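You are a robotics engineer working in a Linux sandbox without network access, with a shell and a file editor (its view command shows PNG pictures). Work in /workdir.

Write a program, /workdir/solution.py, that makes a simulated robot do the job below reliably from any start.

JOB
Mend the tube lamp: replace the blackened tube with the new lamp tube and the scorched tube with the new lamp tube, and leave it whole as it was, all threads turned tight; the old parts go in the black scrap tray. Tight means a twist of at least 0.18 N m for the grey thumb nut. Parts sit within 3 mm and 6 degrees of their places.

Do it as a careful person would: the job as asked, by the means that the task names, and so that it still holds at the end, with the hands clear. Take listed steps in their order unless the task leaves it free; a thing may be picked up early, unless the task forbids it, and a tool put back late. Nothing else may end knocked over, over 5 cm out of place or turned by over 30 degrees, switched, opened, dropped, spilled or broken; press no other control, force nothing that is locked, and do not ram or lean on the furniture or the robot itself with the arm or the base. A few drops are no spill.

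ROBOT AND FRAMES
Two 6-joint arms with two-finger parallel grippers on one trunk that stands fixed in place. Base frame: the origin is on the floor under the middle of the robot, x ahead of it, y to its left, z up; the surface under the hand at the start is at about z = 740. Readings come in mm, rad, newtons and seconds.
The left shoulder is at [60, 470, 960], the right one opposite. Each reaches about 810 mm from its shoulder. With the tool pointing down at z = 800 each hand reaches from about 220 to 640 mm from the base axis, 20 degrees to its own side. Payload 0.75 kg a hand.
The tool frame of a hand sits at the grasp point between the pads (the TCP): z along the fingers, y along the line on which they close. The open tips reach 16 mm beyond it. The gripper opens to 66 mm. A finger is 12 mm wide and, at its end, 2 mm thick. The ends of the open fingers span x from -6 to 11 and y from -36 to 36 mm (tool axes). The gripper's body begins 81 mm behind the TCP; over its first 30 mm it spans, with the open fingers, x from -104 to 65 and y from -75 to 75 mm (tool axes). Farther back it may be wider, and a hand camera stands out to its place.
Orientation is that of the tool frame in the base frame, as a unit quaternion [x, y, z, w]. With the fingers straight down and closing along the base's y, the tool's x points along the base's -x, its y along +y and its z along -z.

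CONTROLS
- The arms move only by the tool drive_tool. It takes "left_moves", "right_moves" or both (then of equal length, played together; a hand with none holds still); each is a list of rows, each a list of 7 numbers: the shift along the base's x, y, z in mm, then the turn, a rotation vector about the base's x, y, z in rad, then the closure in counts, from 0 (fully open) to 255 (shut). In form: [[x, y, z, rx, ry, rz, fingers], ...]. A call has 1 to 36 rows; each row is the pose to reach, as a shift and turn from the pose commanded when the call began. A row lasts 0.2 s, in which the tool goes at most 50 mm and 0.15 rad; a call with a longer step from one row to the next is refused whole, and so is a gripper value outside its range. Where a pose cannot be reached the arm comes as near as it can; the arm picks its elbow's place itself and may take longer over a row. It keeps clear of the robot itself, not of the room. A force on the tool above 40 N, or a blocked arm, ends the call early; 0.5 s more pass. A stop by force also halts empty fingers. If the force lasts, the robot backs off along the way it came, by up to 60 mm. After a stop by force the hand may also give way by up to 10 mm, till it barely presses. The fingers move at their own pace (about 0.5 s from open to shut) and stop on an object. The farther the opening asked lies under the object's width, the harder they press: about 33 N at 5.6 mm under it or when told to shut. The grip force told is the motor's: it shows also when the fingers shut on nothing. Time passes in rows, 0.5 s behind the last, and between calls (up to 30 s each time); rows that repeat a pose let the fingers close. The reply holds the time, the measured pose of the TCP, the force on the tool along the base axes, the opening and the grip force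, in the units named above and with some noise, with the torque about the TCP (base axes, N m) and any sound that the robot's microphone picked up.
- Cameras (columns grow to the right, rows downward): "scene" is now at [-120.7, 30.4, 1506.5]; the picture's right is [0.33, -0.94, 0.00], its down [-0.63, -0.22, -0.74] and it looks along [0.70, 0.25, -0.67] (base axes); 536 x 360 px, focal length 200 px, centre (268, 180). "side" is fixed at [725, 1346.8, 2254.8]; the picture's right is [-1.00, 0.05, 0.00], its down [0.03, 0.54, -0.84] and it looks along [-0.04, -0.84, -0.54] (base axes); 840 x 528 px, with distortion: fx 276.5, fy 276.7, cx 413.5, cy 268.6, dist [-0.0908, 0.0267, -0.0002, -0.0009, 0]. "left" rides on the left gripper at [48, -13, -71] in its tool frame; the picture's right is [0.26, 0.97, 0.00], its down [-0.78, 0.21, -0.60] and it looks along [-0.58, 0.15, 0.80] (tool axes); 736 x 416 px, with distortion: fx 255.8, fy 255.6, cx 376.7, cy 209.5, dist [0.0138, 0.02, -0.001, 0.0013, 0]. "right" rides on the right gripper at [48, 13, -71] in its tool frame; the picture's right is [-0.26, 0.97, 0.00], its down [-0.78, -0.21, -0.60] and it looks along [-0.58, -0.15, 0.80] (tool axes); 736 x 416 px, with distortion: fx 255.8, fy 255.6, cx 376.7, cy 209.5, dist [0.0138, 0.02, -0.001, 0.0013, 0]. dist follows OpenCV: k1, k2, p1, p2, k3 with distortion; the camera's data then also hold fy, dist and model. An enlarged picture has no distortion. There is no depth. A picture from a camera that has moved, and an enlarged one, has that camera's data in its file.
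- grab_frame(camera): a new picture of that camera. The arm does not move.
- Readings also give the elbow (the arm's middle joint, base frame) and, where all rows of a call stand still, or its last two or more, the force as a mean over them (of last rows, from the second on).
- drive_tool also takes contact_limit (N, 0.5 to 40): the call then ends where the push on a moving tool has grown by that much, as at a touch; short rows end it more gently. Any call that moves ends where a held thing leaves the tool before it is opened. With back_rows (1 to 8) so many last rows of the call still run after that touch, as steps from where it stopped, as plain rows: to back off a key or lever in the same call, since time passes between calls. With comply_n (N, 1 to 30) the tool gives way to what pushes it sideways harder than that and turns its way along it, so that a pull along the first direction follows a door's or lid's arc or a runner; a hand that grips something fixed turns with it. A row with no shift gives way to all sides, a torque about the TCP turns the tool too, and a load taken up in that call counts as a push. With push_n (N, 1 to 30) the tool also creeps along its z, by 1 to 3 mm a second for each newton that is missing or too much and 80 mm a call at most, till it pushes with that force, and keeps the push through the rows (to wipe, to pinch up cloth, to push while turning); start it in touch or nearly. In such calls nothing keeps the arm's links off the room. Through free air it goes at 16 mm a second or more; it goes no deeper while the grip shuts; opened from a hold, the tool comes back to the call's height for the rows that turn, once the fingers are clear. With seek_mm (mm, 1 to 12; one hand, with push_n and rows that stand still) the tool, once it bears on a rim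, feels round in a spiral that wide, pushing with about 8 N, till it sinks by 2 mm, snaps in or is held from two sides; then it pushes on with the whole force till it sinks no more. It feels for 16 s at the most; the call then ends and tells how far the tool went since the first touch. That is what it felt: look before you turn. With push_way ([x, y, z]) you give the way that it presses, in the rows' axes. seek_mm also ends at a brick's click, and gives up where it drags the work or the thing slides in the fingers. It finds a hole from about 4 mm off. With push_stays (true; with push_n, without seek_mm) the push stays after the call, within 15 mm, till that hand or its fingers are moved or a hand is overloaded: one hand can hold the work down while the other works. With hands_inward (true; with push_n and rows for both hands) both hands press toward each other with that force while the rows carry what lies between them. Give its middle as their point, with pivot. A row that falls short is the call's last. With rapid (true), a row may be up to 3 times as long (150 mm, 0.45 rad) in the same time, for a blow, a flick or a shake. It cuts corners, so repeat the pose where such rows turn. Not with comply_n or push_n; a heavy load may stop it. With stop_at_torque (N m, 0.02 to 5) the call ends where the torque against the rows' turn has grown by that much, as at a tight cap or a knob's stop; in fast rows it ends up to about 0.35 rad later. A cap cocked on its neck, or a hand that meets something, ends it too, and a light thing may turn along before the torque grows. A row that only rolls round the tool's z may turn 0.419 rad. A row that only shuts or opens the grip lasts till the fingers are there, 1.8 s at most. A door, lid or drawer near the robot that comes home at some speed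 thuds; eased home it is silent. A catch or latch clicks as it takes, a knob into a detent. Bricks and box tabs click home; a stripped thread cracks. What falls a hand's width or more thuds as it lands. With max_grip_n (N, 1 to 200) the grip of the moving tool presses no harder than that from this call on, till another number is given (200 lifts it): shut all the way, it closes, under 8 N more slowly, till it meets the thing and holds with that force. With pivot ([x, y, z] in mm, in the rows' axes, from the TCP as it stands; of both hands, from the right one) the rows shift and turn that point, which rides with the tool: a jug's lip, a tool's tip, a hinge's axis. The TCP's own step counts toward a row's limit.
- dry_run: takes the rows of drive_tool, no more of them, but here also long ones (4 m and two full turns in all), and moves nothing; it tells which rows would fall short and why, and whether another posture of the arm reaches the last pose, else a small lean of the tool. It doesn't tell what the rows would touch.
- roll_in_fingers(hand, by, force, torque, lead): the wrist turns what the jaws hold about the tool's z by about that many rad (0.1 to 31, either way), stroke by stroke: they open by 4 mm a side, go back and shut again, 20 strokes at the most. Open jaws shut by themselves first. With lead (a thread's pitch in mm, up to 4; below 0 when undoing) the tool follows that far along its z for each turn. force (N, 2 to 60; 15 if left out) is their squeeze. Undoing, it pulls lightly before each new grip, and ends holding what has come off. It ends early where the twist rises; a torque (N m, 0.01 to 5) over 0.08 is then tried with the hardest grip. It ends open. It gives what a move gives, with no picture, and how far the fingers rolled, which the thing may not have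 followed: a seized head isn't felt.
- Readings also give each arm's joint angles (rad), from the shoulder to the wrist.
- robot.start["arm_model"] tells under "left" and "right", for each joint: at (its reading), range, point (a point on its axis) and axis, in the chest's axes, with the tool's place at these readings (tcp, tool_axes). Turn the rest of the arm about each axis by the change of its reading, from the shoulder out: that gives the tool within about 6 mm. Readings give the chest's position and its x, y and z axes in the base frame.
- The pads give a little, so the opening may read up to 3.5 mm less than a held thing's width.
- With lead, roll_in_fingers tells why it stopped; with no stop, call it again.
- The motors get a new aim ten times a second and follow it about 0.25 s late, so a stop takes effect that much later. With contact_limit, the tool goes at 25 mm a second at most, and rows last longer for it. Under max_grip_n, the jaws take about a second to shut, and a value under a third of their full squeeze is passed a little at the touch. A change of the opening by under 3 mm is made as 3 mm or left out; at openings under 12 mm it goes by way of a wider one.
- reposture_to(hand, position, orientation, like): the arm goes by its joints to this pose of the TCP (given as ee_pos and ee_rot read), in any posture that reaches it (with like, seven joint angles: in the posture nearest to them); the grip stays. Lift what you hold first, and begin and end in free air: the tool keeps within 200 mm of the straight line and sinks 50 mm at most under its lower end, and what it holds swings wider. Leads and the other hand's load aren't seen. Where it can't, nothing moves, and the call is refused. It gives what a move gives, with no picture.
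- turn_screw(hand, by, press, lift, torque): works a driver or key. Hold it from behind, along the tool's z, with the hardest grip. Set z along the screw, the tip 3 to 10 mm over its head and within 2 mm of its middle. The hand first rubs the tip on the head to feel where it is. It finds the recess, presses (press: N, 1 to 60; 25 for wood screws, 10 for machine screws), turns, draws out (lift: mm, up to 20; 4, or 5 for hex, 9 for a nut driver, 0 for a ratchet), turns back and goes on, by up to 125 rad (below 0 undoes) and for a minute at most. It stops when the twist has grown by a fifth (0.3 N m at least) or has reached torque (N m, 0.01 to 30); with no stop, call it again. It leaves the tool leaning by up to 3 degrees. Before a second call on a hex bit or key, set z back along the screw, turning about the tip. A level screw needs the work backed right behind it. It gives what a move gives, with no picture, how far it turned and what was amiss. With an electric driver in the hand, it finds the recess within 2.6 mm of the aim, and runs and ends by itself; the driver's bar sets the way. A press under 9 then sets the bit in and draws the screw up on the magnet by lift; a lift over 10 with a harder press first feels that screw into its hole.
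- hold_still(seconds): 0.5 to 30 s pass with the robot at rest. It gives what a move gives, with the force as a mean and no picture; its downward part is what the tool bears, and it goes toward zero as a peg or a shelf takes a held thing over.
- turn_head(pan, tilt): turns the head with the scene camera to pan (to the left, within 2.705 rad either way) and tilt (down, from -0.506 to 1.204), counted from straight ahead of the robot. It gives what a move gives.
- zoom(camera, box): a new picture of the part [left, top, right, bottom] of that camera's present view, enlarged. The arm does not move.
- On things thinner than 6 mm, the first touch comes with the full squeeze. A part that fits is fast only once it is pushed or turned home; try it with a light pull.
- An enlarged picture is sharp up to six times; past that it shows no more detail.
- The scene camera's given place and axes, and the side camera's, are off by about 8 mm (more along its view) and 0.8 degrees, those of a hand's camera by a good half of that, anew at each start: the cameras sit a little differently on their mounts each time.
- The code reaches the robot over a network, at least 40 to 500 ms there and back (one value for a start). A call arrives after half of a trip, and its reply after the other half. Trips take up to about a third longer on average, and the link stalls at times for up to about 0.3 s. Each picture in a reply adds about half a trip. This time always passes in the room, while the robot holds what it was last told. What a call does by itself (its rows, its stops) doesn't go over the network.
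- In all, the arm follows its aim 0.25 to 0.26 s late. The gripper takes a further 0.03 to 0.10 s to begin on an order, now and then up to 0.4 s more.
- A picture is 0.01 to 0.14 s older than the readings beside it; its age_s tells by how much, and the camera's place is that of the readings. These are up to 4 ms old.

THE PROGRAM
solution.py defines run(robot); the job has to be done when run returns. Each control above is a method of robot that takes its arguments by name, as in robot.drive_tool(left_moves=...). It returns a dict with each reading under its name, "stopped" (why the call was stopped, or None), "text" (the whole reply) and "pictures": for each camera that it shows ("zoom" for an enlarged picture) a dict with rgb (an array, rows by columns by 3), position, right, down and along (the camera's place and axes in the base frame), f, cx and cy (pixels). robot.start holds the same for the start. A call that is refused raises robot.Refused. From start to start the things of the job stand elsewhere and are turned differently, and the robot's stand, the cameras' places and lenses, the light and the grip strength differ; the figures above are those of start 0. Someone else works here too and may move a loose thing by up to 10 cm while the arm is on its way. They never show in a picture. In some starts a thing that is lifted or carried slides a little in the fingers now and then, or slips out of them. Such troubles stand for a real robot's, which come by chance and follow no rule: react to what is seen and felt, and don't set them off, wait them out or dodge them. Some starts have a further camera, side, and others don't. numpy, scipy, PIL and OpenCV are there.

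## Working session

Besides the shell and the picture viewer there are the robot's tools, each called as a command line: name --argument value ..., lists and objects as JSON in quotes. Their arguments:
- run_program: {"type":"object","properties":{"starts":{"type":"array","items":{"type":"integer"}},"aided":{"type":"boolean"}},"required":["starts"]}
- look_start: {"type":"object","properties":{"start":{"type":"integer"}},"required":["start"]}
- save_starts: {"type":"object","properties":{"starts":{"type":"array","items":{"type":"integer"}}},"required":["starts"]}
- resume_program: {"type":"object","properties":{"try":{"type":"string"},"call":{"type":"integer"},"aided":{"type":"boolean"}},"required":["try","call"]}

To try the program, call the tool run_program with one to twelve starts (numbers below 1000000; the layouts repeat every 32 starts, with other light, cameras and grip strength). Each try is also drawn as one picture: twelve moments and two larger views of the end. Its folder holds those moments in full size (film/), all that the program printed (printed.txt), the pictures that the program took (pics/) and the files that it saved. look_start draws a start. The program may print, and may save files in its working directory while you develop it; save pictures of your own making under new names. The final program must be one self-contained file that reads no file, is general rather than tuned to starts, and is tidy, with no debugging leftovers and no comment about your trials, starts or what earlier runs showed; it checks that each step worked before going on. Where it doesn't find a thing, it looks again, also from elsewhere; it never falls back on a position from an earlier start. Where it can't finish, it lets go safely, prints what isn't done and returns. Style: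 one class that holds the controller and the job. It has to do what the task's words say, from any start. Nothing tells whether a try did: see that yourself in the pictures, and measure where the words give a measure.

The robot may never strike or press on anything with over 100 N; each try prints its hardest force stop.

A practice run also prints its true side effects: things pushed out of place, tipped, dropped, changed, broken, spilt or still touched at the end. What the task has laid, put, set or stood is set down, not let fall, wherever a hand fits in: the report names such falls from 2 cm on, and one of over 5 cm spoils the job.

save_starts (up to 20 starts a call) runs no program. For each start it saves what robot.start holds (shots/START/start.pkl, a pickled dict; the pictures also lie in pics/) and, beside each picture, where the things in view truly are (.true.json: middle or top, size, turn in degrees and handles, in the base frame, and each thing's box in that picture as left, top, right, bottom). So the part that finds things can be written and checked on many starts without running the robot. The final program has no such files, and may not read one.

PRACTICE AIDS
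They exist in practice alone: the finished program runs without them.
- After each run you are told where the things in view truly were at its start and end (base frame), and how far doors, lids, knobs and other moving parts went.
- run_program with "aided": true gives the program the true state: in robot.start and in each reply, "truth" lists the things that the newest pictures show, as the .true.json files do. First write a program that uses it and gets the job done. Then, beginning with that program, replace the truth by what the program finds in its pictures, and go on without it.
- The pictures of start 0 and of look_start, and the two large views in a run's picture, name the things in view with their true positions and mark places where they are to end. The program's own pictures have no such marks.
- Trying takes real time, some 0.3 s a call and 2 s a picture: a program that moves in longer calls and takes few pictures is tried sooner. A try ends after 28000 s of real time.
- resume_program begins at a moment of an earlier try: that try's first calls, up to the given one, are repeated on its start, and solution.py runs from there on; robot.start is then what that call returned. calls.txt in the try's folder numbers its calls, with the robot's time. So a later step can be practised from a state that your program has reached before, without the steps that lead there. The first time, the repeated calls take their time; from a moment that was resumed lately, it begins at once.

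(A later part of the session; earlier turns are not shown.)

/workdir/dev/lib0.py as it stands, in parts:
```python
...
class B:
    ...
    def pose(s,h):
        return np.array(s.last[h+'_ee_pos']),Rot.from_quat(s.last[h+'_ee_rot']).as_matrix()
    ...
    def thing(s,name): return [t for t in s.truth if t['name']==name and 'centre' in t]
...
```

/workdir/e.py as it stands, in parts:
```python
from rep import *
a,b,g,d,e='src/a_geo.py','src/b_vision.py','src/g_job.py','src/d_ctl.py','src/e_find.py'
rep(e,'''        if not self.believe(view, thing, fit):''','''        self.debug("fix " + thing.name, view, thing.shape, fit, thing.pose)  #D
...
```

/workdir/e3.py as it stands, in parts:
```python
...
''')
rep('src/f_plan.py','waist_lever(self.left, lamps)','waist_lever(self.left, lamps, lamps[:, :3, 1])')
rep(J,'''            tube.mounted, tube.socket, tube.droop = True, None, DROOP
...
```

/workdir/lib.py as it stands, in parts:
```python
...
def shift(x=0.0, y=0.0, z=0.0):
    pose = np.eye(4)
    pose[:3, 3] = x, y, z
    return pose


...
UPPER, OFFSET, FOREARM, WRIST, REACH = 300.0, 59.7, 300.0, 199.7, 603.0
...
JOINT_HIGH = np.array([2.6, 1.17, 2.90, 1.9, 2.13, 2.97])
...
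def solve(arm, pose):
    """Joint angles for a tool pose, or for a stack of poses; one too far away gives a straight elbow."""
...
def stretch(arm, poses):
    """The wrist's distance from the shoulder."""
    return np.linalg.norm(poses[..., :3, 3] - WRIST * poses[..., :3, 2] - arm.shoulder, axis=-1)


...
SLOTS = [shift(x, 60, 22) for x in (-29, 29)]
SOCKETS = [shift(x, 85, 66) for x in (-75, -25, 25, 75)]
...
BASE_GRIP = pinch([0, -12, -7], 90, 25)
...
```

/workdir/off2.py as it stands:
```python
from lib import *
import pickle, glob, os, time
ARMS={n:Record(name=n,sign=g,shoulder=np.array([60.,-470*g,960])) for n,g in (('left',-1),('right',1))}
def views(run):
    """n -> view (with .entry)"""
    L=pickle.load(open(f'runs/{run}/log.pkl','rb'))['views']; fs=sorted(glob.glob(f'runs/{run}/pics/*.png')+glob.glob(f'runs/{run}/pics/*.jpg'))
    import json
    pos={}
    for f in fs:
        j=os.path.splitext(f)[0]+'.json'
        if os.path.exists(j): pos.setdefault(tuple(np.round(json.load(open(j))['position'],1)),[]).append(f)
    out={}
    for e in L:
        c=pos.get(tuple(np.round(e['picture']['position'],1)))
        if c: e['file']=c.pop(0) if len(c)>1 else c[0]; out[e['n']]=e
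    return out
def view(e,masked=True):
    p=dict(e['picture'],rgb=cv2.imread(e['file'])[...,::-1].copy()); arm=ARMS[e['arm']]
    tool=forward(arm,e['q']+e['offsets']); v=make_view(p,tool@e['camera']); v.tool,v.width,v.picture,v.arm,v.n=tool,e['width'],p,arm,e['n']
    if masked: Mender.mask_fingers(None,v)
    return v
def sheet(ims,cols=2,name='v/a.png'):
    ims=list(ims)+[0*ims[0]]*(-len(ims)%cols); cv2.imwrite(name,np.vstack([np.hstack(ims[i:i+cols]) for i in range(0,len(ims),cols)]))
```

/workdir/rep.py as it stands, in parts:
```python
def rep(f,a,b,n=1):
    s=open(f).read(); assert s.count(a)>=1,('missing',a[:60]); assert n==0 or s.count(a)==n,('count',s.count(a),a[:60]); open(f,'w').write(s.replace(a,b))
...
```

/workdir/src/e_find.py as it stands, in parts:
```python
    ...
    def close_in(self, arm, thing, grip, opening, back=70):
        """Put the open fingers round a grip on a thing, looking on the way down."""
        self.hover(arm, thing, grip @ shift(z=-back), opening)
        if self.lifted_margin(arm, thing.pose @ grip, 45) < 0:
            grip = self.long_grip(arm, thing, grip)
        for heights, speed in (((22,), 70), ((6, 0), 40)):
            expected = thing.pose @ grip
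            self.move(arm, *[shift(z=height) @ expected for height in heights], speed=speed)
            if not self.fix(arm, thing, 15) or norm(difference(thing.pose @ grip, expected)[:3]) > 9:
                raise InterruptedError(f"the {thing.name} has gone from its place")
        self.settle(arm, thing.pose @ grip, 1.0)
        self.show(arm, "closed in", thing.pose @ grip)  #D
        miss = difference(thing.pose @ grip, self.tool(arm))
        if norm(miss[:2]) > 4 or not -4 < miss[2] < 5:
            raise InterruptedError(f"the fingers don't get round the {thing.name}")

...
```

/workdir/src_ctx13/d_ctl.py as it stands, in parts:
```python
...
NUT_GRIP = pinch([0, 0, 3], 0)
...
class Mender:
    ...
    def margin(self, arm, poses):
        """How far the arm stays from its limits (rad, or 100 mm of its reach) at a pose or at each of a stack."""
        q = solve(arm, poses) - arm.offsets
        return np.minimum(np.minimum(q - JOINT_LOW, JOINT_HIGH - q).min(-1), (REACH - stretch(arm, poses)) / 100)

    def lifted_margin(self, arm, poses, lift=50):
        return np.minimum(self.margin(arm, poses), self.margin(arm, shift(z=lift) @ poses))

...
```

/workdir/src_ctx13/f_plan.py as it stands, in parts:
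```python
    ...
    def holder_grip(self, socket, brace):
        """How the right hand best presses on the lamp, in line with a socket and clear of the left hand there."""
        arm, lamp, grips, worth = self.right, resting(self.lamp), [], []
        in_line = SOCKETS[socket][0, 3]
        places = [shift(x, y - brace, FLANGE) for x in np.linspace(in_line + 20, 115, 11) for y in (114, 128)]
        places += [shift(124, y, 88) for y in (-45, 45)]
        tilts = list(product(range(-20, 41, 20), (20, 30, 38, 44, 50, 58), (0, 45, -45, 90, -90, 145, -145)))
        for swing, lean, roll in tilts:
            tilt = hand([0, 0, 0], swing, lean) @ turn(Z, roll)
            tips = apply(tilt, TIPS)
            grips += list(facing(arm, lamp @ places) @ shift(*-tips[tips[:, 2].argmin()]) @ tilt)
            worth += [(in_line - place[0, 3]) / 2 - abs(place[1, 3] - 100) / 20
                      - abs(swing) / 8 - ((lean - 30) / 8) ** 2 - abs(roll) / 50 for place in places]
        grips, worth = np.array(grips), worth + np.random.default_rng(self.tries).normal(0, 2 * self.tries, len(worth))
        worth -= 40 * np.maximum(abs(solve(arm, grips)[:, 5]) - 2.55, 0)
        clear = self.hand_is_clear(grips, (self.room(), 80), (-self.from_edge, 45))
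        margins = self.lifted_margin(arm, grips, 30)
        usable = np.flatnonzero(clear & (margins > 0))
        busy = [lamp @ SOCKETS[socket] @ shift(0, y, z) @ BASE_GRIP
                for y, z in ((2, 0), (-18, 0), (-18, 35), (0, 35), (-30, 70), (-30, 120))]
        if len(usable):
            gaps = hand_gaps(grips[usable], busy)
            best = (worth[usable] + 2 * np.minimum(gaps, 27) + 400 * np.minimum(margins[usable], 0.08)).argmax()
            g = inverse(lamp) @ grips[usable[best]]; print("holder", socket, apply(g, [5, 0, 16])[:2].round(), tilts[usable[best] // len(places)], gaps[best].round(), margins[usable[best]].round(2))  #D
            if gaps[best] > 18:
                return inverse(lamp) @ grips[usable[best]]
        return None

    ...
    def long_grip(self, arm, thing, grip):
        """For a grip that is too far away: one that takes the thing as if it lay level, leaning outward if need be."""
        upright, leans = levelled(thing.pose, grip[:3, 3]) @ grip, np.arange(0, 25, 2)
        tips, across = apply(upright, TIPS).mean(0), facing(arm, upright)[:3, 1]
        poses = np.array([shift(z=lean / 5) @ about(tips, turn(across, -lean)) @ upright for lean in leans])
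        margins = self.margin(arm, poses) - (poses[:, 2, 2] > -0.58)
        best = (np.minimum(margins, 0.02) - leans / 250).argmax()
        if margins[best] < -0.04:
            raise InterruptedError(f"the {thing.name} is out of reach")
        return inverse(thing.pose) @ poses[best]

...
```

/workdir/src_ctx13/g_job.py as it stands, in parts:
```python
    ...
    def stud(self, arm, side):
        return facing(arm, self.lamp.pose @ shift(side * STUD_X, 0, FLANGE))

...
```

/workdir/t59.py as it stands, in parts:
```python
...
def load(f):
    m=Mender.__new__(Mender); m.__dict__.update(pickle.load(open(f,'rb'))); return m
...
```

run_program --starts '[258,259,260,262,276,280,285,202,284,279,274,275]' --aided true

```text
start 258: the program ran to its end; ended at 761 s after 396 calls; force stops 0; side effects: none; picture: runs/050_start258/film.png
truly, at the start (base frame, mm): tube lamp middle [377.0, 173.0, 799.0], turned -93.0 degrees; lamp hood middle [345.0, 174.0, 851.0], turned -93.0 degrees; lamp tube middle [398.0, 477.0, 762.0], turned -90.0 degrees; lamp tube middle [398.0, 419.0, 762.0], turned -90.0 degrees; grey thumb nut middle [351.0, 296.0, 855.0], turned -93.0 degrees; grey thumb nut middle [338.0, 52.0, 855.0], turned -93.0 degrees; black scrap tray top [423.0, -295.0, 744.0], turned -120.0 degrees; blue tube tray middle [401.0, 448.0, 752.0], turned -90.0 degrees; black scrap tray middle [423.0, -295.0, 755.0], turned -120.0 degrees; tube lamp leaflet middle [680.0, 130.0, 873.0], turned -86.0 degrees
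truly, at the end (base frame, mm): tube lamp middle [373.0, 175.0, 799.0], turned -93.0 degrees; lamp reflector middle [329.0, -80.0, 784.0], turned 170.0 degrees; lamp hood middle [332.0, -77.0, 763.0], turned 171.0 degrees; lamp tube middle [398.0, 477.0, 762.0], turned -90.0 degrees; lamp tube middle [363.0, 200.0, 806.0], turned -93.0 degrees; lamp tube middle [398.0, 419.0, 762.0], turned -90.0 degrees; lamp tube middle [358.0, 100.0, 806.0], turned -93.0 degrees; grey thumb nut middle [408.0, 574.0, 747.0], turned -51.0 degrees; grey thumb nut middle [335.0, 602.0, 747.0], turned -49.0 degrees; blackened tube middle [437.0, -273.0, 753.0], turned -120.0 degrees; scorched tube middle [361.0, 150.0, 806.0], turned -93.0 degrees; black scrap tray top [423.0, -295.0, 744.0], turned -120.0 degrees; blue tube tray middle [401.0, 448.0, 752.0], turned -90.0 degrees; black scrap tray middle [423.0, -295.0, 755.0], turned -120.0 degrees
truly, parts that move: pink mailer left inner wall turns from 90 (shut) to 0 (open) degrees: 0 at the start, 0 to 0 on the way, 0 at the end

start 259: the program ran to its end; ended at 923 s after 411 calls; force stops 0; side effects: none; picture: runs/050_start259/film.png
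truly, at the start (base frame, mm): tube lamp middle [409.0, -81.0, 799.0], turned -96.0 degrees; lamp hood middle [376.0, -77.0, 851.0], turned -96.0 degrees; lamp tube middle [342.0, 474.0, 762.0], turned -80.0 degrees; lamp tube middle [353.0, 417.0, 762.0], turned -80.0 degrees; grey thumb nut middle [388.0, 44.0, 855.0], turned -96.0 degrees; grey thumb nut middle [364.0, -199.0, 855.0], turned -96.0 degrees; black scrap tray top [473.0, -378.0, 744.0], turned -75.0 degrees; black scrap tray middle [473.0, -378.0, 755.0], turned -75.0 degrees
truly, at the end (base frame, mm): tube lamp middle [422.0, 6.0, 799.0], turned -117.0 degrees; lamp reflector middle [506.0, 248.0, 750.0], turned 161.0 degrees; lamp hood middle [635.0, -198.0, 763.0], turned 151.0 degrees; lamp tube middle [342.0, 474.0, 762.0], turned -80.0 degrees; lamp tube middle [423.0, 34.0, 806.0], turned -117.0 degrees; lamp tube middle [353.0, 417.0, 762.0], turned -80.0 degrees; lamp tube middle [378.0, -55.0, 806.0], turned -117.0 degrees; grey thumb nut middle [538.0, 388.0, 747.0], turned -96.0 degrees; grey thumb nut middle [528.0, -498.0, 747.0], turned -179.0 degrees; blackened tube middle [472.0, -355.0, 753.0], turned 105.0 degrees; scorched tube middle [401.0, -11.0, 806.0], turned -117.0 degrees; black scrap tray top [473.0, -378.0, 744.0], turned -75.0 degrees; blue tube tray middle [351.0, 446.0, 752.0], turned -80.0 degrees; black scrap tray middle [473.0, -378.0, 755.0], turned -75.0 degrees
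truly, parts that move: pink mailer left inner wall turns from 90 (shut) to 0 (open) degrees: 0 at the start, 0 to 0 on the way, 0 at the end

start 260: the program ran to its end; ended at 1854 s after 935 calls; force stops 1, the hardest at 40 N; side effects: none; picture: runs/050_start260/film.png
truly, at the start (base frame, mm): tube lamp middle [420.0, 34.0, 799.0], turned -89.0 degrees; lamp hood middle [387.0, 33.0, 851.0], turned -89.0 degrees; lamp tube middle [443.0, 624.0, 762.0], turned -122.0 degrees; lamp tube middle [412.0, 575.0, 762.0], turned -122.0 degrees; grey thumb nut middle [384.0, 155.0, 855.0], turned -89.0 degrees; grey thumb nut middle [389.0, -89.0, 855.0], turned -89.0 degrees; black scrap tray top [484.0, -189.0, 744.0], turned -91.0 degrees; black scrap tray middle [484.0, -189.0, 755.0], turned -91.0 degrees
truly, at the end (base frame, mm): tube lamp middle [422.0, 37.0, 799.0], turned -86.0 degrees; lamp hood middle [389.0, 34.0, 851.0], turned -86.0 degrees; lamp tube middle [405.0, 111.0, 806.0], turned -86.0 degrees; lamp tube middle [412.0, 11.0, 806.0], turned -86.0 degrees; grey thumb nut middle [381.0, 157.0, 855.0], turned 59.0 degrees; grey thumb nut middle [397.0, -87.0, 855.0], turned 64.0 degrees; blackened tube middle [485.0, -165.0, 753.0], turned 89.0 degrees; scorched tube middle [484.0, -214.0, 753.0], turned 89.0 degrees; black scrap tray top [484.0, -189.0, 744.0], turned -91.0 degrees; blue tube tray middle [430.0, 597.0, 752.0], turned -122.0 degrees
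truly, parts that move: pink mailer right lid wing turns from 90 (shut) to 0 (open) degrees: 0 at the start, 0 to 0 on the way, 0 at the end

start 262: the program ran to its end; ended at 1040 s after 564 calls; force stops 0; side effects: none; picture: runs/050_start262/film.png
truly, at the start (base frame, mm): tube lamp middle [410.0, 55.0, 799.0], turned -92.0 degrees; lamp hood middle [378.0, 56.0, 851.0], turned -92.0 degrees; lamp tube middle [425.0, 581.0, 762.0], turned -95.0 degrees; lamp tube middle [419.0, 523.0, 762.0], turned -95.0 degrees; grey thumb nut middle [381.0, 178.0, 855.0], turned -92.0 degrees; grey thumb nut middle [374.0, -66.0, 855.0], turned -92.0 degrees; black scrap tray top [454.0, -285.0, 744.0], turned -119.0 degrees; black scrap tray middle [454.0, -285.0, 755.0], turned -119.0 degrees
truly, at the end (base frame, mm): tube lamp middle [413.0, 58.0, 799.0], turned -108.0 degrees; lamp reflector middle [626.0, -167.0, 750.0], turned 160.0 degrees; lamp hood middle [426.0, 321.0, 763.0], turned -10.0 degrees; lamp tube middle [425.0, 133.0, 806.0], turned -108.0 degrees; lamp tube middle [410.0, 85.0, 806.0], turned -108.0 degrees; lamp tube middle [419.0, 523.0, 762.0], turned -95.0 degrees; lamp tube middle [379.0, -10.0, 806.0], turned -108.0 degrees; grey thumb nut middle [426.0, 683.0, 747.0], turned -33.0 degrees; grey thumb nut middle [308.0, -199.0, 747.0], turned -135.0 degrees; blackened tube middle [469.0, -263.0, 753.0], turned 61.0 degrees; scorched tube middle [445.0, -306.0, 753.0], turned -119.0 degrees; black scrap tray top [454.0, -285.0, 744.0], turned -119.0 degrees; blue tube tray middle [425.0, 551.0, 752.0], turned -95.0 degrees; black scrap tray middle [454.0, -285.0, 755.0], turned -119.0 degrees
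truly, parts that move: pink mailer left inner wall turns from 90 (shut) to 0 (open) degrees: 0 at the start, 0 to 0 on the way, 0 at the end

start 276: the program ran to its end; ended at 1064 s after 532 calls; force stops 0; side effects: none; picture: runs/050_start276/film.png
truly, at the start (base frame, mm): tube lamp middle [439.0, 368.0, 799.0], turned -83.0 degrees; lamp hood middle [407.0, 364.0, 851.0], turned -83.0 degrees; lamp tube middle [438.0, 634.0, 762.0], turned -87.0 degrees; lamp tube middle [441.0, 576.0, 762.0], turned -87.0 degrees; grey thumb nut middle [393.0, 485.0, 855.0], turned -83.0 degrees; grey thumb nut middle [421.0, 243.0, 855.0], turned -83.0 degrees; black scrap tray top [448.0, -126.0, 744.0], turned -119.0 degrees
truly, at the end (base frame, mm): tube lamp middle [361.0, 173.0, 799.0], turned -92.0 degrees; lamp reflector middle [344.0, 420.0, 784.0], turned -180.0 degrees; lamp hood middle [343.0, 421.0, 763.0], turned 180.0 degrees; lamp tube middle [352.0, 249.0, 806.0], turned -92.0 degrees; lamp tube middle [351.0, 199.0, 806.0], turned -92.0 degrees; lamp tube middle [441.0, 576.0, 762.0], turned -87.0 degrees; lamp tube middle [347.0, 99.0, 806.0], turned -92.0 degrees; grey thumb nut middle [333.0, 730.0, 747.0], turned -14.0 degrees; grey thumb nut middle [544.0, 490.0, 747.0], turned -29.0 degrees; blackened tube middle [465.0, -101.0, 753.0], turned 61.0 degrees; scorched tube middle [441.0, -144.0, 753.0], turned 61.0 degrees; black scrap tray top [448.0, -126.0, 744.0], turned -119.0 degrees; blue tube tray middle [443.0, 605.0, 752.0], turned -87.0 degrees
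truly, parts that move: pink mailer left inner wall turns from 90 (shut) to 0 (open) degrees: 0 at the start, 0 to 0 on the way, 0 at the end

start 280: the program ran to its end; ended at 842 s after 414 calls; force stops 0; side effects: none; picture: runs/050_start280/film.png
truly, at the start (base frame, mm): tube lamp middle [423.0, 81.0, 799.0], turned -81.0 degrees; lamp hood middle [391.0, 76.0, 851.0], turned -81.0 degrees; lamp tube middle [365.0, 480.0, 762.0], turned -89.0 degrees; lamp tube middle [365.0, 422.0, 762.0], turned -89.0 degrees; grey thumb nut middle [371.0, 196.0, 855.0], turned -81.0 degrees; grey thumb nut middle [410.0, -44.0, 855.0], turned -81.0 degrees; black scrap tray top [511.0, -334.0, 744.0], turned -117.0 degrees; blue tube tray middle [369.0, 451.0, 752.0], turned -89.0 degrees
truly, at the end (base frame, mm): tube lamp middle [375.0, 147.0, 799.0], turned -105.0 degrees; lamp reflector middle [299.0, -166.0, 784.0], turned -91.0 degrees; lamp hood middle [296.0, -165.0, 763.0], turned -91.0 degrees; lamp tube middle [365.0, 480.0, 762.0], turned -89.0 degrees; lamp tube middle [370.0, 174.0, 806.0], turned -105.0 degrees; lamp tube middle [365.0, 422.0, 762.0], turned -89.0 degrees; lamp tube middle [345.0, 77.0, 806.0], turned -105.0 degrees; grey thumb nut middle [424.0, 578.0, 747.0], turned -78.0 degrees; grey thumb nut middle [504.0, 578.0, 747.0], turned -50.0 degrees; blackened tube middle [526.0, -317.0, 753.0], turned 64.0 degrees; scorched tube middle [357.0, 125.0, 806.0], turned -105.0 degrees; black scrap tray top [511.0, -334.0, 744.0], turned -117.0 degrees; blue tube tray middle [369.0, 451.0, 752.0], turned -89.0 degrees; black scrap tray middle [511.0, -334.0, 755.0], turned -117.0 degrees
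truly, parts that move: pink mailer left inner wall turns from 90 (shut) to 0 (open) degrees: 0 at the start, 0 to 0 on the way, 0 at the end

start 285: the program ran to its end; ended at 1682 s after 878 calls; force stops 0; side effects: none; picture: runs/050_start285/film.png
truly, at the start (base frame, mm): tube lamp middle [474.0, 156.0, 799.0], turned -56.0 degrees; lamp hood middle [447.0, 137.0, 851.0], turned -56.0 degrees; lamp tube middle [511.0, 474.0, 762.0], turned -102.0 degrees; lamp tube middle [499.0, 418.0, 762.0], turned -102.0 degrees; grey thumb nut middle [379.0, 239.0, 855.0], turned -56.0 degrees; grey thumb nut middle [514.0, 36.0, 855.0], turned -56.0 degrees; black scrap tray top [539.0, -336.0, 744.0], turned -123.0 degrees; blue tube tray middle [509.0, 445.0, 752.0], turned -102.0 degrees
truly, at the end (base frame, mm): tube lamp middle [472.0, 146.0, 799.0], turned -62.0 degrees; lamp hood middle [443.0, 132.0, 851.0], turned -62.0 degrees; lamp tube middle [427.0, 207.0, 806.0], turned -62.0 degrees; lamp tube middle [473.0, 119.0, 806.0], turned -62.0 degrees; grey thumb nut middle [386.0, 239.0, 855.0], turned 91.0 degrees; grey thumb nut middle [500.0, 23.0, 855.0], turned 70.0 degrees; blackened tube middle [558.0, -318.0, 753.0], turned 57.0 degrees; scorched tube middle [526.0, -355.0, 753.0], turned 57.0 degrees; black scrap tray top [539.0, -336.0, 744.0], turned -123.0 degrees; blue tube tray middle [509.0, 445.0, 752.0], turned -102.0 degrees
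truly, parts that move: pink mailer left inner wall turns from 90 (shut) to 0 (open) degrees: 0 at the start, 0 to 0 on the way, 0 at the end

start 202: the program ran to its end; ended at 871 s after 421 calls; force stops 0; side effects: none; picture: runs/050_start202/film.png
truly, at the start (base frame, mm): tube lamp middle [442.0, 81.0, 799.0], turned -94.0 degrees; lamp hood middle [409.0, 84.0, 851.0], turned -94.0 degrees; lamp tube middle [384.0, 483.0, 762.0], turned -95.0 degrees; lamp tube middle [378.0, 425.0, 762.0], turned -95.0 degrees; grey thumb nut middle [419.0, 206.0, 855.0], turned -94.0 degrees; grey thumb nut middle [400.0, -38.0, 855.0], turned -94.0 degrees; black scrap tray top [446.0, -346.0, 744.0], turned -121.0 degrees; black scrap tray middle [446.0, -346.0, 755.0], turned -121.0 degrees; blue tube tray middle [385.0, 454.0, 752.0], turned -95.0 degrees; tube lamp leaflet middle [760.0, 78.0, 873.0], turned -78.0 degrees
truly, at the end (base frame, mm): tube lamp middle [436.0, 57.0, 799.0], turned -109.0 degrees; lamp reflector middle [563.0, -183.0, 750.0], turned -121.0 degrees; lamp hood middle [673.0, -403.0, 763.0], turned -111.0 degrees; lamp tube middle [384.0, 483.0, 762.0], turned -95.0 degrees; lamp tube middle [433.0, 85.0, 806.0], turned -109.0 degrees; lamp tube middle [378.0, 425.0, 762.0], turned -95.0 degrees; lamp tube middle [400.0, -10.0, 806.0], turned -109.0 degrees; grey thumb nut middle [546.0, 377.0, 747.0], turned -92.0 degrees; grey thumb nut middle [332.0, -211.0, 747.0], turned -133.0 degrees; blackened tube middle [461.0, -324.0, 753.0], turned -121.0 degrees; scorched tube middle [417.0, 37.0, 806.0], turned -109.0 degrees; black scrap tray top [446.0, -346.0, 744.0], turned -121.0 degrees; blue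 tube tray middle [385.0, 454.0, 752.0], turned -95.0 degrees; black scrap tray middle [446.0, -346.0, 755.0], turned -121.0 degrees
truly, parts that move: pink mailer left inner wall turns from 90 (shut) to 0 (open) degrees: 0 at the start, 0 to 0 on the way, 0 at the end

start 284: the program ran to its end; ended at 886 s after 416 calls; force stops 0; side effects: none; picture: runs/050_start284/film.png
truly, at the start (base frame, mm): tube lamp middle [458.0, 104.0, 799.0], turned -36.0 degrees; lamp hood middle [438.0, 77.0, 851.0], turned -36.0 degrees; lamp tube middle [458.0, 473.0, 762.0], turned -93.0 degrees; lamp tube middle [454.0, 415.0, 762.0], turned -93.0 degrees; grey thumb nut middle [339.0, 149.0, 855.0], turned -36.0 degrees; grey thumb nut middle [537.0, 6.0, 855.0], turned -36.0 degrees; black scrap tray top [500.0, -356.0, 744.0], turned -89.0 degrees; black scrap tray middle [500.0, -356.0, 755.0], turned -89.0 degrees
truly, at the end (base frame, mm): tube lamp middle [384.0, 114.0, 799.0], turned -93.0 degrees; lamp reflector middle [591.0, -148.0, 750.0], turned -91.0 degrees; lamp hood middle [352.0, -142.0, 763.0], turned -1.0 degrees; lamp tube middle [458.0, 473.0, 762.0], turned -93.0 degrees; lamp tube middle [374.0, 139.0, 806.0], turned -93.0 degrees; lamp tube middle [454.0, 415.0, 762.0], turned -93.0 degrees; lamp tube middle [369.0, 39.0, 806.0], turned -93.0 degrees; grey thumb nut middle [462.0, 574.0, 747.0], turned -49.0 degrees; grey thumb nut middle [392.0, 606.0, 747.0], turned -8.0 degrees; blackened tube middle [498.0, -335.0, 753.0], turned 91.0 degrees; scorched tube middle [371.0, 89.0, 806.0], turned -93.0 degrees; black scrap tray top [500.0, -356.0, 744.0], turned -89.0 degrees; blue tube tray middle [460.0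, 444.0, 752.0], turned -93.0 degrees; black scrap tray middle [500.0, -356.0, 755.0], turned -89.0 degrees
truly, parts that move: pink mailer left inner wall turns from 90 (shut) to 0 (open) degrees: 0 at the start, 0 to 0 on the way, 0 at the end

start 279: the program ran to its end; ended at 1190 s after 546 calls; force stops 0; side effects: none; picture: runs/050_start279/film.png
truly, at the start (base frame, mm): tube lamp middle [474.0, 180.0, 799.0], turned -137.0 degrees; lamp hood middle [451.0, 204.0, 851.0], turned -137.0 degrees; lamp tube middle [447.0, 528.0, 762.0], turned -107.0 degrees; lamp tube middle [430.0, 473.0, 762.0], turned -107.0 degrees; grey thumb nut middle [541.0, 287.0, 855.0], turned -137.0 degrees; grey thumb nut middle [362.0, 121.0, 855.0], turned -137.0 degrees; black scrap tray top [508.0, -243.0, 744.0], turned -71.0 degrees; blue tube tray middle [442.0, 499.0, 752.0], turned -107.0 degrees; black scrap tray middle [508.0, -243.0, 755.0], turned -71.0 degrees
truly, at the end (base frame, mm): tube lamp middle [458.0, 50.0, 799.0], turned -136.0 degrees; lamp reflector middle [605.0, 328.0, 750.0], turned -110.0 degrees; lamp hood middle [670.0, -381.0, 763.0], turned -160.0 degrees; lamp tube middle [504.0, 111.0, 806.0], turned -136.0 degrees; lamp tube middle [468.0, 76.0, 806.0], turned -136.0 degrees; lamp tube middle [430.0, 473.0, 762.0], turned -107.0 degrees; lamp tube middle [397.0, 6.0, 806.0], turned -136.0 degrees; grey thumb nut middle [434.0, 368.0, 747.0], turned -132.0 degrees; grey thumb nut middle [504.0, 618.0, 747.0], turned -67.0 degrees; blackened tube middle [505.0, -220.0, 753.0], turned 109.0 degrees; scorched tube middle [519.0, -267.0, 753.0], turned 109.0 degrees; black scrap tray top [508.0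, -243.0, 744.0], turned -71.0 degrees; blue tube tray middle [442.0, 499.0, 752.0], turned -107.0 degrees

start 274: the program ran to its end; ended at 798 s after 421 calls; force stops 0; side effects: none; picture: runs/050_start274/film.png
truly, at the start (base frame, mm): tube lamp middle [439.0, 212.0, 799.0], turned -106.0 degrees; lamp hood middle [407.0, 221.0, 851.0], turned -106.0 degrees; lamp tube middle [458.0, 531.0, 762.0], turned -94.0 degrees; lamp tube middle [453.0, 473.0, 762.0], turned -94.0 degrees; grey thumb nut middle [441.0, 338.0, 855.0], turned -106.0 degrees; grey thumb nut middle [374.0, 103.0, 855.0], turned -106.0 degrees; black scrap tray top [393.0, -259.0, 744.0], turned -107.0 degrees; black scrap tray middle [393.0, -259.0, 755.0], turned -107.0 degrees; blue tube tray middle [459.0, 502.0, 752.0], turned -94.0 degrees
truly, at the end (base frame, mm): tube lamp middle [381.0, 110.0, 799.0], turned -105.0 degrees; lamp reflector middle [478.0, 327.0, 750.0], turned -11.0 degrees; lamp hood middle [638.0, -311.0, 763.0], turned -110.0 degrees; lamp tube middle [458.0, 531.0, 762.0], turned -94.0 degrees; lamp tube middle [377.0, 137.0, 806.0], turned -105.0 degrees; lamp tube middle [453.0, 473.0, 762.0], turned -94.0 degrees; lamp tube middle [351.0, 40.0, 806.0], turned -105.0 degrees; grey thumb nut middle [429.0, 629.0, 747.0], turned -42.0 degrees; grey thumb nut middle [510.0, 630.0, 747.0], turned -48.0 degrees; blackened tube middle [398.0, -235.0, 753.0], turned -107.0 degrees; scorched tube middle [364.0, 89.0, 806.0], turned -105.0 degrees; black scrap tray top [393.0, -259.0, 744.0], turned -107.0 degrees; blue tube tray middle [459.0, 502.0, 752.0], turned -94.0 degrees; black scrap tray middle [393.0, -259.0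, 755.0], turned -107.0 degrees
truly, parts that move: pink mailer left inner wall turns from 90 (shut) to 0 (open) degrees: 0 at the start, 0 to 0 on the way, 0 at the end

start 275: the program ran to its end; ended at 1575 s after 851 calls; force stops 0; side effects: none; picture: runs/050_start275/film.png
truly, at the start (base frame, mm): tube lamp middle [458.0, 93.0, 799.0], turned -117.0 degrees; lamp hood middle [428.0, 108.0, 851.0], turned -117.0 degrees; lamp tube middle [422.0, 583.0, 762.0], turned -106.0 degrees; lamp tube middle [406.0, 527.0, 762.0], turned -106.0 degrees; grey thumb nut middle [485.0, 216.0, 855.0], turned -117.0 degrees; grey thumb nut middle [372.0, 0.0, 855.0], turned -117.0 degrees; black scrap tray top [401.0, -174.0, 744.0], turned -99.0 degrees; black scrap tray middle [401.0, -174.0, 755.0], turned -99.0 degrees
truly, at the end (base frame, mm): tube lamp middle [453.0, 88.0, 799.0], turned -116.0 degrees; lamp hood middle [424.0, 102.0, 851.0], turned -116.0 degrees; lamp tube middle [476.0, 160.0, 806.0], turned -116.0 degrees; lamp tube middle [432.0, 71.0, 806.0], turned -116.0 degrees; grey thumb nut middle [477.0, 212.0, 855.0], turned 46.0 degrees; grey thumb nut middle [370.0, -7.0, 855.0], turned 29.0 degrees; blackened tube middle [406.0, -149.0, 753.0], turned 82.0 degrees; scorched tube middle [398.0, -199.0, 753.0], turned -98.0 degrees; black scrap tray top [401.0, -174.0, 744.0], turned -99.0 degrees; blue tube tray middle [418.0, 554.0, 752.0], turned -106.0 degrees
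truly, parts that move: pink mailer left inner wall turns from 90 (shut) to 0 (open) degrees: 0 at the start, 0 to 0 on the way, 0 at the end
```

```bash
cd /workdir; for d in runs/050_start*; do echo "== $d $(grep -c . $d/out.txt)"; grep -hE "Trying|Stopped|While|mended|Error" $d/out.txt | uniq -c | cut -c1-150; done
```

```text
== runs/050_start202 158
      8 Trying again: the new tube is out of reach
      1     raise RuntimeError("a step failed again and again")
      1 RuntimeError: a step failed again and again
      1 Stopped because a step failed again and again. Not done: change the tubes; close the lamp; put the lamp back in its place.
== runs/050_start258 145
      8 Trying again: the new tube is out of reach
      1     raise RuntimeError("a step failed again and again")
      1 RuntimeError: a step failed again and again
      1 Stopped because a step failed again and again. Not done: change the tubes; close the lamp; put the lamp back in its place.
== runs/050_start259 158
      8 Trying again: the new tube is out of reach
      1     raise RuntimeError("a step failed again and again")
      1 RuntimeError: a step failed again and again
      1 Stopped because a step failed again and again. Not done: change the tubes; close the lamp; put the lamp back in its place.
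== runs/050_start260 439
      1 Trying again: the lamp has gone from its place
      1 Trying again: the right hand slid off the lamp
      1 Trying again: the hood doesn't go down
      1 Trying again: the left arm was stopped
      1 Trying again: the lamp has gone from its place
      1 The lamp is mended.
== runs/050_start262 288
      8 Trying again: the new tube is out of reach
      1     raise RuntimeError("a step failed again and again")
      1 RuntimeError: a step failed again and again
      1 Stopped because a step failed again and again. Not done: change the tubes; close the lamp; put the lamp back in its place.
== runs/050_start274 168
      8 Trying again: the new tube is out of reach
      1     raise RuntimeError("a step failed again and again")
      1 RuntimeError: a step failed again and again
      1 Stopped because a step failed again and again. Not done: change the tubes; close the lamp; put the lamp back in its place.
== runs/050_start275 428
      1 Trying again: the hood doesn't go down
      1 The lamp is mended.
== runs/050_start276 249
      8 Trying again: the new tube is out of reach
      1     raise RuntimeError("a step failed again and again")
      1 RuntimeError: a step failed again and again
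      1 Stopped because a step failed again and again. Not done: change the tubes; close the lamp; put the lamp back in its place.
== runs/050_start279 239
      1 Trying again: the right hand slid off the lamp
      8 Trying again: the new tube is out of reach
      1     raise RuntimeError("a step failed again and again")
      1 RuntimeError: a step failed again and again
      1 Stopped because a step failed again and again. Not done: change the tubes; close the lamp; put the lamp back in its place.
== runs/050_start280 150
      8 Trying again: the new tube is out of reach
      1     raise RuntimeError("a step failed again and again")
      1 RuntimeError: a step failed again and again
      1 Stopped because a step failed again and again. Not done: change the tubes; close the lamp; put the lamp back in its place.
== runs/050_start284 158
      8 Trying again: the new tube is out of reach
      1     raise RuntimeError("a step failed again and again")
      1 RuntimeError: a step failed again and again
      1 Stopped because a step failed again and again. Not done: change the tubes; close the lamp; put the lamp back in its place.
== runs/050_start285 414
      1 Trying again: the right hand slid off the lamp
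      1 The lamp is mended.
```

```bash
cd /workdir && cat > t77.py <<'E'
from t59 import *
np.set_printoptions(precision=2)
for f in sorted(glob.glob('runs/050_start*/state_open_up.pkl')):
    m=load(f); print(f[5:17],*[(solve(m.left,m.stock.pose@s@BASE_GRIP)-m.left.offsets)[1:] for s in SLOTS])
E
./py t77.py; for s in 260 279 285; do grep -B6 -A7 "slid off" runs/050_start$s/out.txt | grep -E "holder|holding|slid|stopped" | cut -c1-150; done
```

```text
050_start202 [ 0.34  2.35  1.34  0.06 -1.41] [ 0.33  2.36 -1.22  0.02  1.33]
050_start258 [ 0.37  2.27  0.12  0.09 -0.27] [ 0.38  2.26 -0.77  0.13  0.79]
050_start259 [ 0.27  2.5  -2.25  0.08  2.37] [ 0.3   2.44 -1.61  0.15  1.93]
050_start260 [ 0.53  1.93  0.74  0.56 -1.6 ] [ 0.44  2.13  0.89  0.45 -1.68]
050_start262 [ 0.46  2.09  0.72  0.29 -1.1 ] [ 0.42  2.17  0.68  0.2  -0.93]
050_start274 [ 0.47  2.06  0.55  0.18 -0.78] [ 0.45  2.1   0.28  0.13 -0.37]
050_start275 [ 0.46  2.08  0.82  0.38 -1.34] [ 0.41  2.2   0.94  0.28 -1.34]
050_start276 [ 0.5   1.99  0.61  0.28 -0.96] [ 0.47  2.07  0.52  0.2  -0.74]
050_start279 [ 0.46  2.08  0.81  0.28 -1.22] [ 0.42  2.17  0.84  0.19 -1.12]
050_start280 [ 0.31  2.41  2.79  0.02 -2.88] [ 0.32  2.39 -1.61  0.08  1.72]
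050_start284 [ 0.45  2.1   0.19  0.1  -0.23] [ 0.45  2.1  -0.25  0.11  0.35]
050_start285 [ 0.58  1.83  0.26  0.29 -0.46] [ 0.56  1.87  0.08  0.25 -0.16]
holder 2 [ 64. 132.] (40, 58, 0) 26.0 0.25
[461] r holding t=951 p=[-12.1 -20.1  -0.1] F=[ 0.7  0.6 24.3] Tz=0.14 w=0.0 f=23.2
Trying again: the right hand slid off the lamp
holder 2 [ 78. 134.] (40, 50, 45) 26.0 0.28
[478] r holding t=988 p=[-2.5  1.4  0.4] F=[ 8.1 -0.2 25.7] Tz=0.13 w=0.0 f=26.1
holder 2 [ 58. 123.] (40, 58, 0) 28.0 0.45
[392] r holding t=867 p=[ 0.3 22.8 -3.4] F=[-2.  -1.8 23.7] Tz=0.19 w=0.0 f=25.8
Trying again: the right hand slid off the lamp
holder 2 [ 82. 118.] (20, 50, 90) 34.0 0.12
[411] r holding t=908 p=[-1.   0.7  0.1] F=[-2.7  4.5 20.2] Tz=0.06 w=0.0 f=25.7
holder 2 [ 64. 132.] (40, 58, 0) 27.0 0.18
[491] r holding t=980 p=[ -8.3 -16.   -0.8] F=[-6.3 -6.1 26.3] Tz=-0.22 w=0.0 f=24.1
Trying again: the right hand slid off the lamp
holder 2 [ 88. 126.] (40, 44, 90) 28.0 0.24
[507] r holding t=1018 p=[-0.8 -0.1  0. ] F=[ 9.4  0.  28.5] Tz=0.3 w=0.0 f=25.4
```

```bash
cd /workdir && grep -hE "^holder| holding|harder" runs/050_start*/out.txt runs/046_start*/out.txt | sed -E 's/ Tz=.*//; s/^\[[0-9]+\] r //; s/t=[0-9]+ //' | paste - - | cut -c1-150; cat t62.py | head -30
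```

```text
holder 0 [ -2. 118.] (40, 38, 90) 27.0 0.09	holding p=[-1.2 -0.2  0.3] F=[-5.9  0.1 22.7]
holder 0 [ 28. 110.] (20, 44, 0) 29.0 0.09	holding p=[-0.7  0.9 -0.1] F=[-9.7 -9.9 26.1]
holder 0 [ -4. 130.] (20, 38, -90) 28.0 0.27	holding p=[-0.9  1.   0. ] F=[-5.7  1.  25.8]
holder 0 [ 27. 124.] (20, 38, 0) 29.0 0.13	holding p=[-1.   0.  -0.3] F=[-5.4 -0.2 27.7]
holder 0 [ 11. 132.] (20, 44, 0) 27.0 0.12	holding p=[-0.6  0.4  0.1] F=[-2.  -8.4 26.3]
holder 2 [ 81. 118.] (40, 50, 90) 28.0 0.32	holding p=[-1.6  1.   0.8] F=[-3.9  0.9 23.2]
holder 2 [ 64. 132.] (40, 58, 0) 26.0 0.25	holding p=[-12.1 -20.1  -0.1] F=[ 0.7  0.6 24.3]
holder 2 [ 78. 134.] (40, 50, 45) 26.0 0.28	holding p=[-2.5  1.4  0.4] F=[ 8.1 -0.2 25.7]
holder 0 [ -2. 118.] (40, 38, 90) 27.0 0.21	holding p=[-2.1  0.8  0.3] F=[-13.   -4.   22.8]
holder 0 [ -2. 126.] (40, 38, 90) 29.0 0.19	holding p=[-0.9  0.5  0.4] F=[ 6.4 -2.1 28.7]
harder 29 10 p=[  6.1 132.4 119.4] F=[ 6.6 -9.7 33.6]	holder 2 [ 81. 118.] (40, 50, 90) 28.0 0.49
holding p=[-1.3  1.3  0.5] F=[-7.5 -0.1 22.6]	holder 0 [ -4. 130.] (20, 38, -90) 26.0 0.22
holding p=[-0.8  1.   0. ] F=[-7.2 -2.3 26.1]	holder 0 [ -4. 130.] (20, 38, -90) 28.0 0.13
holding p=[-0.6  1.7 -1.3] F=[-12.7  -5.8  22.7]	holder 0 [ -4. 138.] (20, 38, -90) 29.0 0.11
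holding p=[-1.8  0.7  0.2] F=[ -7.8 -12.4  25. ]	harder 29 9 p=[  4.4 134.4 120. ] F=[ 4.4 -9.1 37.1]
holder 2 [ 82. 118.] (40, 50, 90) 34.0 0.41	holding p=[-1.6  1.2 -0. ] F=[-11.6  -3.7  24.4]
holder 2 [ 75. 126.] (40, 50, 90) 31.0 0.38	holding p=[-2.8  0.5 -0.3] F=[ 2.1 -5.8 28.9]
harder 32 10 p=[ 82.8 134.7 118.7] F=[ 8.7 -7.3 34.5]	holder 0 [ 28. 110.] (20, 44, 0) 28.0 0.12
holding p=[-0.6  1.7 -0.3] F=[-12.3  -9.7  23.9]	holder 0 [ 28. 118.] (20, 44, 0) 29.0 0.09
holding p=[-1.3  0.3  0.1] F=[ 8.2  2.6 27.7]	harder 26 9 p=[ 33.3 117.2 123. ] F=[16.2  5.5 30.1]
holder 2 [ 88. 118.] (40, 50, 90) 28.0 0.24	holding p=[-0.4  1.9 -0.6] F=[-13.2  -8.1  22.9]
holder 0 [ -4. 130.] (0, 38, -90) 28.0 0.24	holding p=[-2.3 -0.6  0.6] F=[-5.5  0.2 26.9]
holder 0 [ -4. 138.] (0, 38, -90) 28.0 0.24	holding p=[-0.6 -0.5  0.8] F=[-2.6 -8.1 26. ]
holder 2 [ 58. 123.] (40, 58, 0) 28.0 0.45	holding p=[ 0.3 22.8 -3.4] F=[-2.  -1.8 23.7]
holder 2 [ 82. 118.] (20, 50, 90) 34.0 0.12	holding p=[-1.   0.7  0.1] F=[-2.7  4.5 20.2]
holder 0 [ 13. 118.] (20, 38, 90) 30.0 0.12	holding p=[ 0.   1.  -0.7] F=[-3.7  3.4 23.6]
holder 0 [ 28. 118.] (20, 38, 90) 30.0 0.25	holding p=[-1.7  2.   0.8] F=[-15.3 -12.3  24.1]
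holder 0 [ 28. 110.] (20, 44, 0) 34.0 0.16	holding p=[-1.   0.5  0.2] F=[-0.6  4.  27.4]
holder 0 [ 28. 118.] (20, 44, 0) 34.0 0.13	holding p=[0.2 2.1 0.1] F=[10.3  3.5 25.6]
holder 2 [ 82. 118.] (40, 50, 90) 29.0 0.24	holding p=[-1.5  0.8  0.4] F=[-4.8  0.9 22.6]
holder 2 [ 64. 132.] (40, 58, 0) 27.0 0.18	holding p=[ -8.3 -16.   -0.8] F=[-6.3 -6.1 26.3]
holder 2 [ 88. 126.] (40, 44, 90) 28.0 0.24	holding p=[-0.8 -0.1  0. ] F=[ 9.4  0.  28.5]
holder 0 [ 28. 118.] (20, 38, 90) 27.0 0.19	holding p=[-1.8 -0.2 -0. ] F=[-5.7 -2.3 27.4]
holder 0 [ 28. 112.] (20, 38, 90) 27.0 0.21	holding p=[-1.4  0.6  0.2] F=[ 7.4  1.4 29.8]
holder 2 [ 86. 107.] (60, 50, -45) 27.0 0.15	holding p=[ 9.8 16.8  0.2] F=[-1.6 -1.  21.5]
holder 2 [ 86. 107.] (60, 50, -45) 27.0 0.15	holding p=[-0.8  2.2  0.3] F=[-8.4 -3.2 22.3]
holder 2 [ 86. 115.] (60, 50, -45) 29.0 0.12	holding p=[-1.4 -0.8  1. ] F=[11.1  2.6 27.3]
import re,glob,collections
import numpy as np
D=collections.defaultdict(list)
for f in sorted(glob.glob('runs/04[024]_start*/out.txt')):
    for l in open(f):
        if l.startswith('holder'): key=re.search(r'\((.*)\)',l)[1]
        if ' holding ' in l:
            P=lambda k:np.array(re.search(k+r'=\[([^\]]*)\]',l)[1].split(),float)
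            D[key].append([*P('p'),P('F')[2],np.linalg.norm(P('F'))])
np.set_printoptions(precision=1,suppress=True,linewidth=200)
for k,v in sorted(D.items()):
    v=np.array(v); print(k,len(v),v.mean(0),v.min(0),v.max(0))
```

```bash
cd /workdir && cat > p5.py <<'E'
from rep import *
g,e,d,f='src/g_job.py','src/e_find.py','src/d_ctl.py','src/f_plan.py'
rep(f,"(20, 30, 38, 44, 50, 58)","(20, 30, 38, 44, 50)")
rep(d,'''    def lifted_margin(self''','''    def reach_margin(self, arm, poses):
        """Like margin, for only those limits that keep the hand from going farther out."""
        lift = solve(arm, poses)[..., 1] - arm.offsets[1]
        return np.minimum(JOINT_HIGH[1] - lift, (REACH - stretch(arm, poses)) / 100)

    def lifted_margin(self''')
rep(f,"margins = self.margin(arm, poses) - (poses[:, 2, 2] > -0.58)","margins = self.reach_margin(arm, poses) - (poses[:, 2, 2] > -0.58)")
rep(e,"if self.lifted_margin(arm, thing.pose @ grip, 45) < 0:","if min(self.reach_margin(arm, shift(z=lift) @ thing.pose @ grip) for lift in (0, 45)) < 0:")
E
python3 p5.py; ./mk.sh dev/all.py; cat > t78.py <<'E'
from t59 import *
import io,contextlib
seen=set()
for f in sorted(glob.glob('runs/0[45]*_start*/state_open_up.pkl'),reverse=True):
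    st=int(f.split('start')[1].split('/')[0])
    if st%32 in seen: continue
    seen.add(st%32); m=load(f); o=io.StringIO()
    with contextlib.redirect_stdout(o):
        for b in (4,-4): m.holder_grip(2,b)
    r=[m.reach_margin(m.left,shift(z=l)@p@BASE_GRIP) for l in (0,45) for p in [m.stock.pose@s for s in SLOTS]+[m.lamp.pose@s for s in SOCKETS]]
    n=[m.reach_margin(t.arm,shift(z=l)@m.stud(t.arm,t.side)@NUT_GRIP) for l in (0,45) for t in m.nuts]
    print(st,st%32,o.getvalue().replace('\n',' ').replace('holder 2',''),'reach %.2f %.2f'%(min(r),min(n)))
E
timeout 550 ./py t78.py
```

```text
285 29  [ 82. 118.] (40, 50, 90) 29.0 0.24  [ 78. 131.] (40, 50, 0) 27.0 0.22  reach 0.46 0.42
284 28  [ 94. 118.] (40, 50, 90) 30.0 0.37  [ 94. 126.] (40, 50, 90) 29.0 0.36  reach 0.45 0.30
280 24  [ 82. 118.] (40, 50, 90) 32.0 0.34  [ 75. 126.] (40, 50, 90) 27.0 0.31  reach 0.57 0.55
279 23  [ 82. 118.] (20, 50, 90) 34.0 0.12  [ 75. 126.] (20, 50, 90) 30.0 0.12  reach 0.34 0.21
276 20  [ 88. 118.] (40, 50, 90) 29.0 0.26  [ 86. 130.] (40, 50, -45) 28.0 0.25  reach 0.61 0.58
275 19  [ 82. 118.] (40, 50, 90) 34.0 0.41  [ 75. 126.] (40, 50, 90) 31.0 0.39  reach 0.32 0.25
274 18  [ 82. 118.] (40, 50, 90) 30.0 0.44  [ 78. 131.] (40, 50, 0) 28.0 0.43  reach 0.50 0.45
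262 6  [ 81. 118.] (40, 50, 90) 28.0 0.49  [ 78. 132.] (40, 50, 0) 26.0 0.49  reach 0.28 0.53
260 4  [ 81. 118.] (40, 50, 90) 28.0 0.32  [ 78. 132.] (40, 50, 0) 27.0 0.3  reach 0.28 0.14
259 3  [ 82. 118.] (40, 50, 90) 33.0 0.44  [ 75. 126.] (40, 50, 90) 28.0 0.44  reach 0.12 0.51
258 2  [ 88. 118.] (40, 50, 90) 29.0 0.23  [ 86. 130.] (40, 50, -45) 29.0 0.22  reach 0.59 0.56
202 10  [ 81. 118.] (40, 50, 90) 28.0 0.46  [ 78. 132.] (40, 50, 0) 26.0 0.45  reach 0.26 0.48
225 1  [ 88. 118.] (40, 50, 90) 30.0 0.4  [ 86. 129.] (40, 50, -45) 30.0 0.4  reach 0.34 0.40
219 27  [ 88. 118.] (40, 50, 90) 27.0 0.36  [ 86. 130.] (40, 50, -45) 25.0 0.35  reach 0.18 0.31
214 22  [ 86. 121.] (40, 50, -45) 28.0 0.36  [ 85. 134.] (40, 50, 45) 28.0 0.31  reach 0.35 0.23
213 21  [ 82. 118.] (40, 50, 90) 29.0 0.28  [ 78. 132.] (40, 50, 0) 27.0 0.26  reach 0.61 0.59
203 11  [ 76. 119.] (20, 50, 90) 26.0 0.09  [ 69. 127.] (20, 50, 90) 26.0 0.1  reach 0.43 0.42
201 9  [ 88. 118.] (40, 50, 90) 28.0 0.25  [ 86. 130.] (40, 50, -45) 27.0 0.25  reach 0.39 0.14
200 8  [ 75. 118.] (40, 50, 90) 28.0 0.51  [ 75. 126.] (40, 50, 90) 31.0 0.51  reach 0.33 0.57
199 7  [ 82. 118.] (40, 50, 90) 34.0 0.46  [ 75. 126.] (40, 50, 90) 31.0 0.46  reach 0.14 0.51
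191 31  [ 81. 118.] (40, 50, 90) 26.0 0.5  [ 78. 132.] (40, 50, 0) 25.0 0.5  reach 0.11 0.57
190 30  [ 94. 118.] (40, 50, 90) 29.0 0.28  [ 94. 126.] (40, 50, 90) 28.0 0.26  reach 0.17 0.11
186 26  [ 88. 118.] (40, 50, 90) 30.0 0.44  [ 86. 130.] (40, 50, -45) 29.0 0.44  reach 0.11 0.46
185 25  [ 81. 118.] (40, 50, 90) 28.0 0.3  [ 78. 132.] (40, 50, 0) 27.0 0.27  reach 0.52 0.49
177 17  [ 81. 118.] (40, 50, 90) 26.0 0.42  [ 78. 132.] (40, 50, 0) 26.0 0.4  reach 0.20 0.43
176 16  [ 75. 118.] (20, 50, 90) 27.0 0.14  [ 75. 126.] (20, 50, 90) 29.0 0.14  reach 0.59 0.63
175 15  [ 81. 118.] (40, 50, 90) 28.0 0.35  [ 78. 132.] (40, 50, 0) 27.0 0.33  reach 0.40 0.21
174 14  [ 86. 121.] (40, 50, -45) 27.0 0.29  [ 85. 134.] (40, 50, 45) 27.0 0.23  reach 0.39 0.15
173 13  [ 80. 130.] (20, 50, -90) 27.0 0.11  [ 75. 126.] (40, 50, 90) 31.0 0.44  reach 0.21 0.59
172 12  [ 88. 118.] (40, 50, 90) 30.0 0.43  [ 86. 129.] (40, 50, -45) 29.0 0.43  reach 0.18 0.45
165 5  [ 88. 118.] (40, 50, 90) 29.0 0.48  [ 86. 130.] (40, 50, -45) 29.0 0.48  reach 0.12 0.52
160 0  [ 81. 118.] (40, 50, 90) 28.0 0.43  [ 78. 132.] (40, 50, 0) 27.0 0.41  reach 0.28 0.43
```

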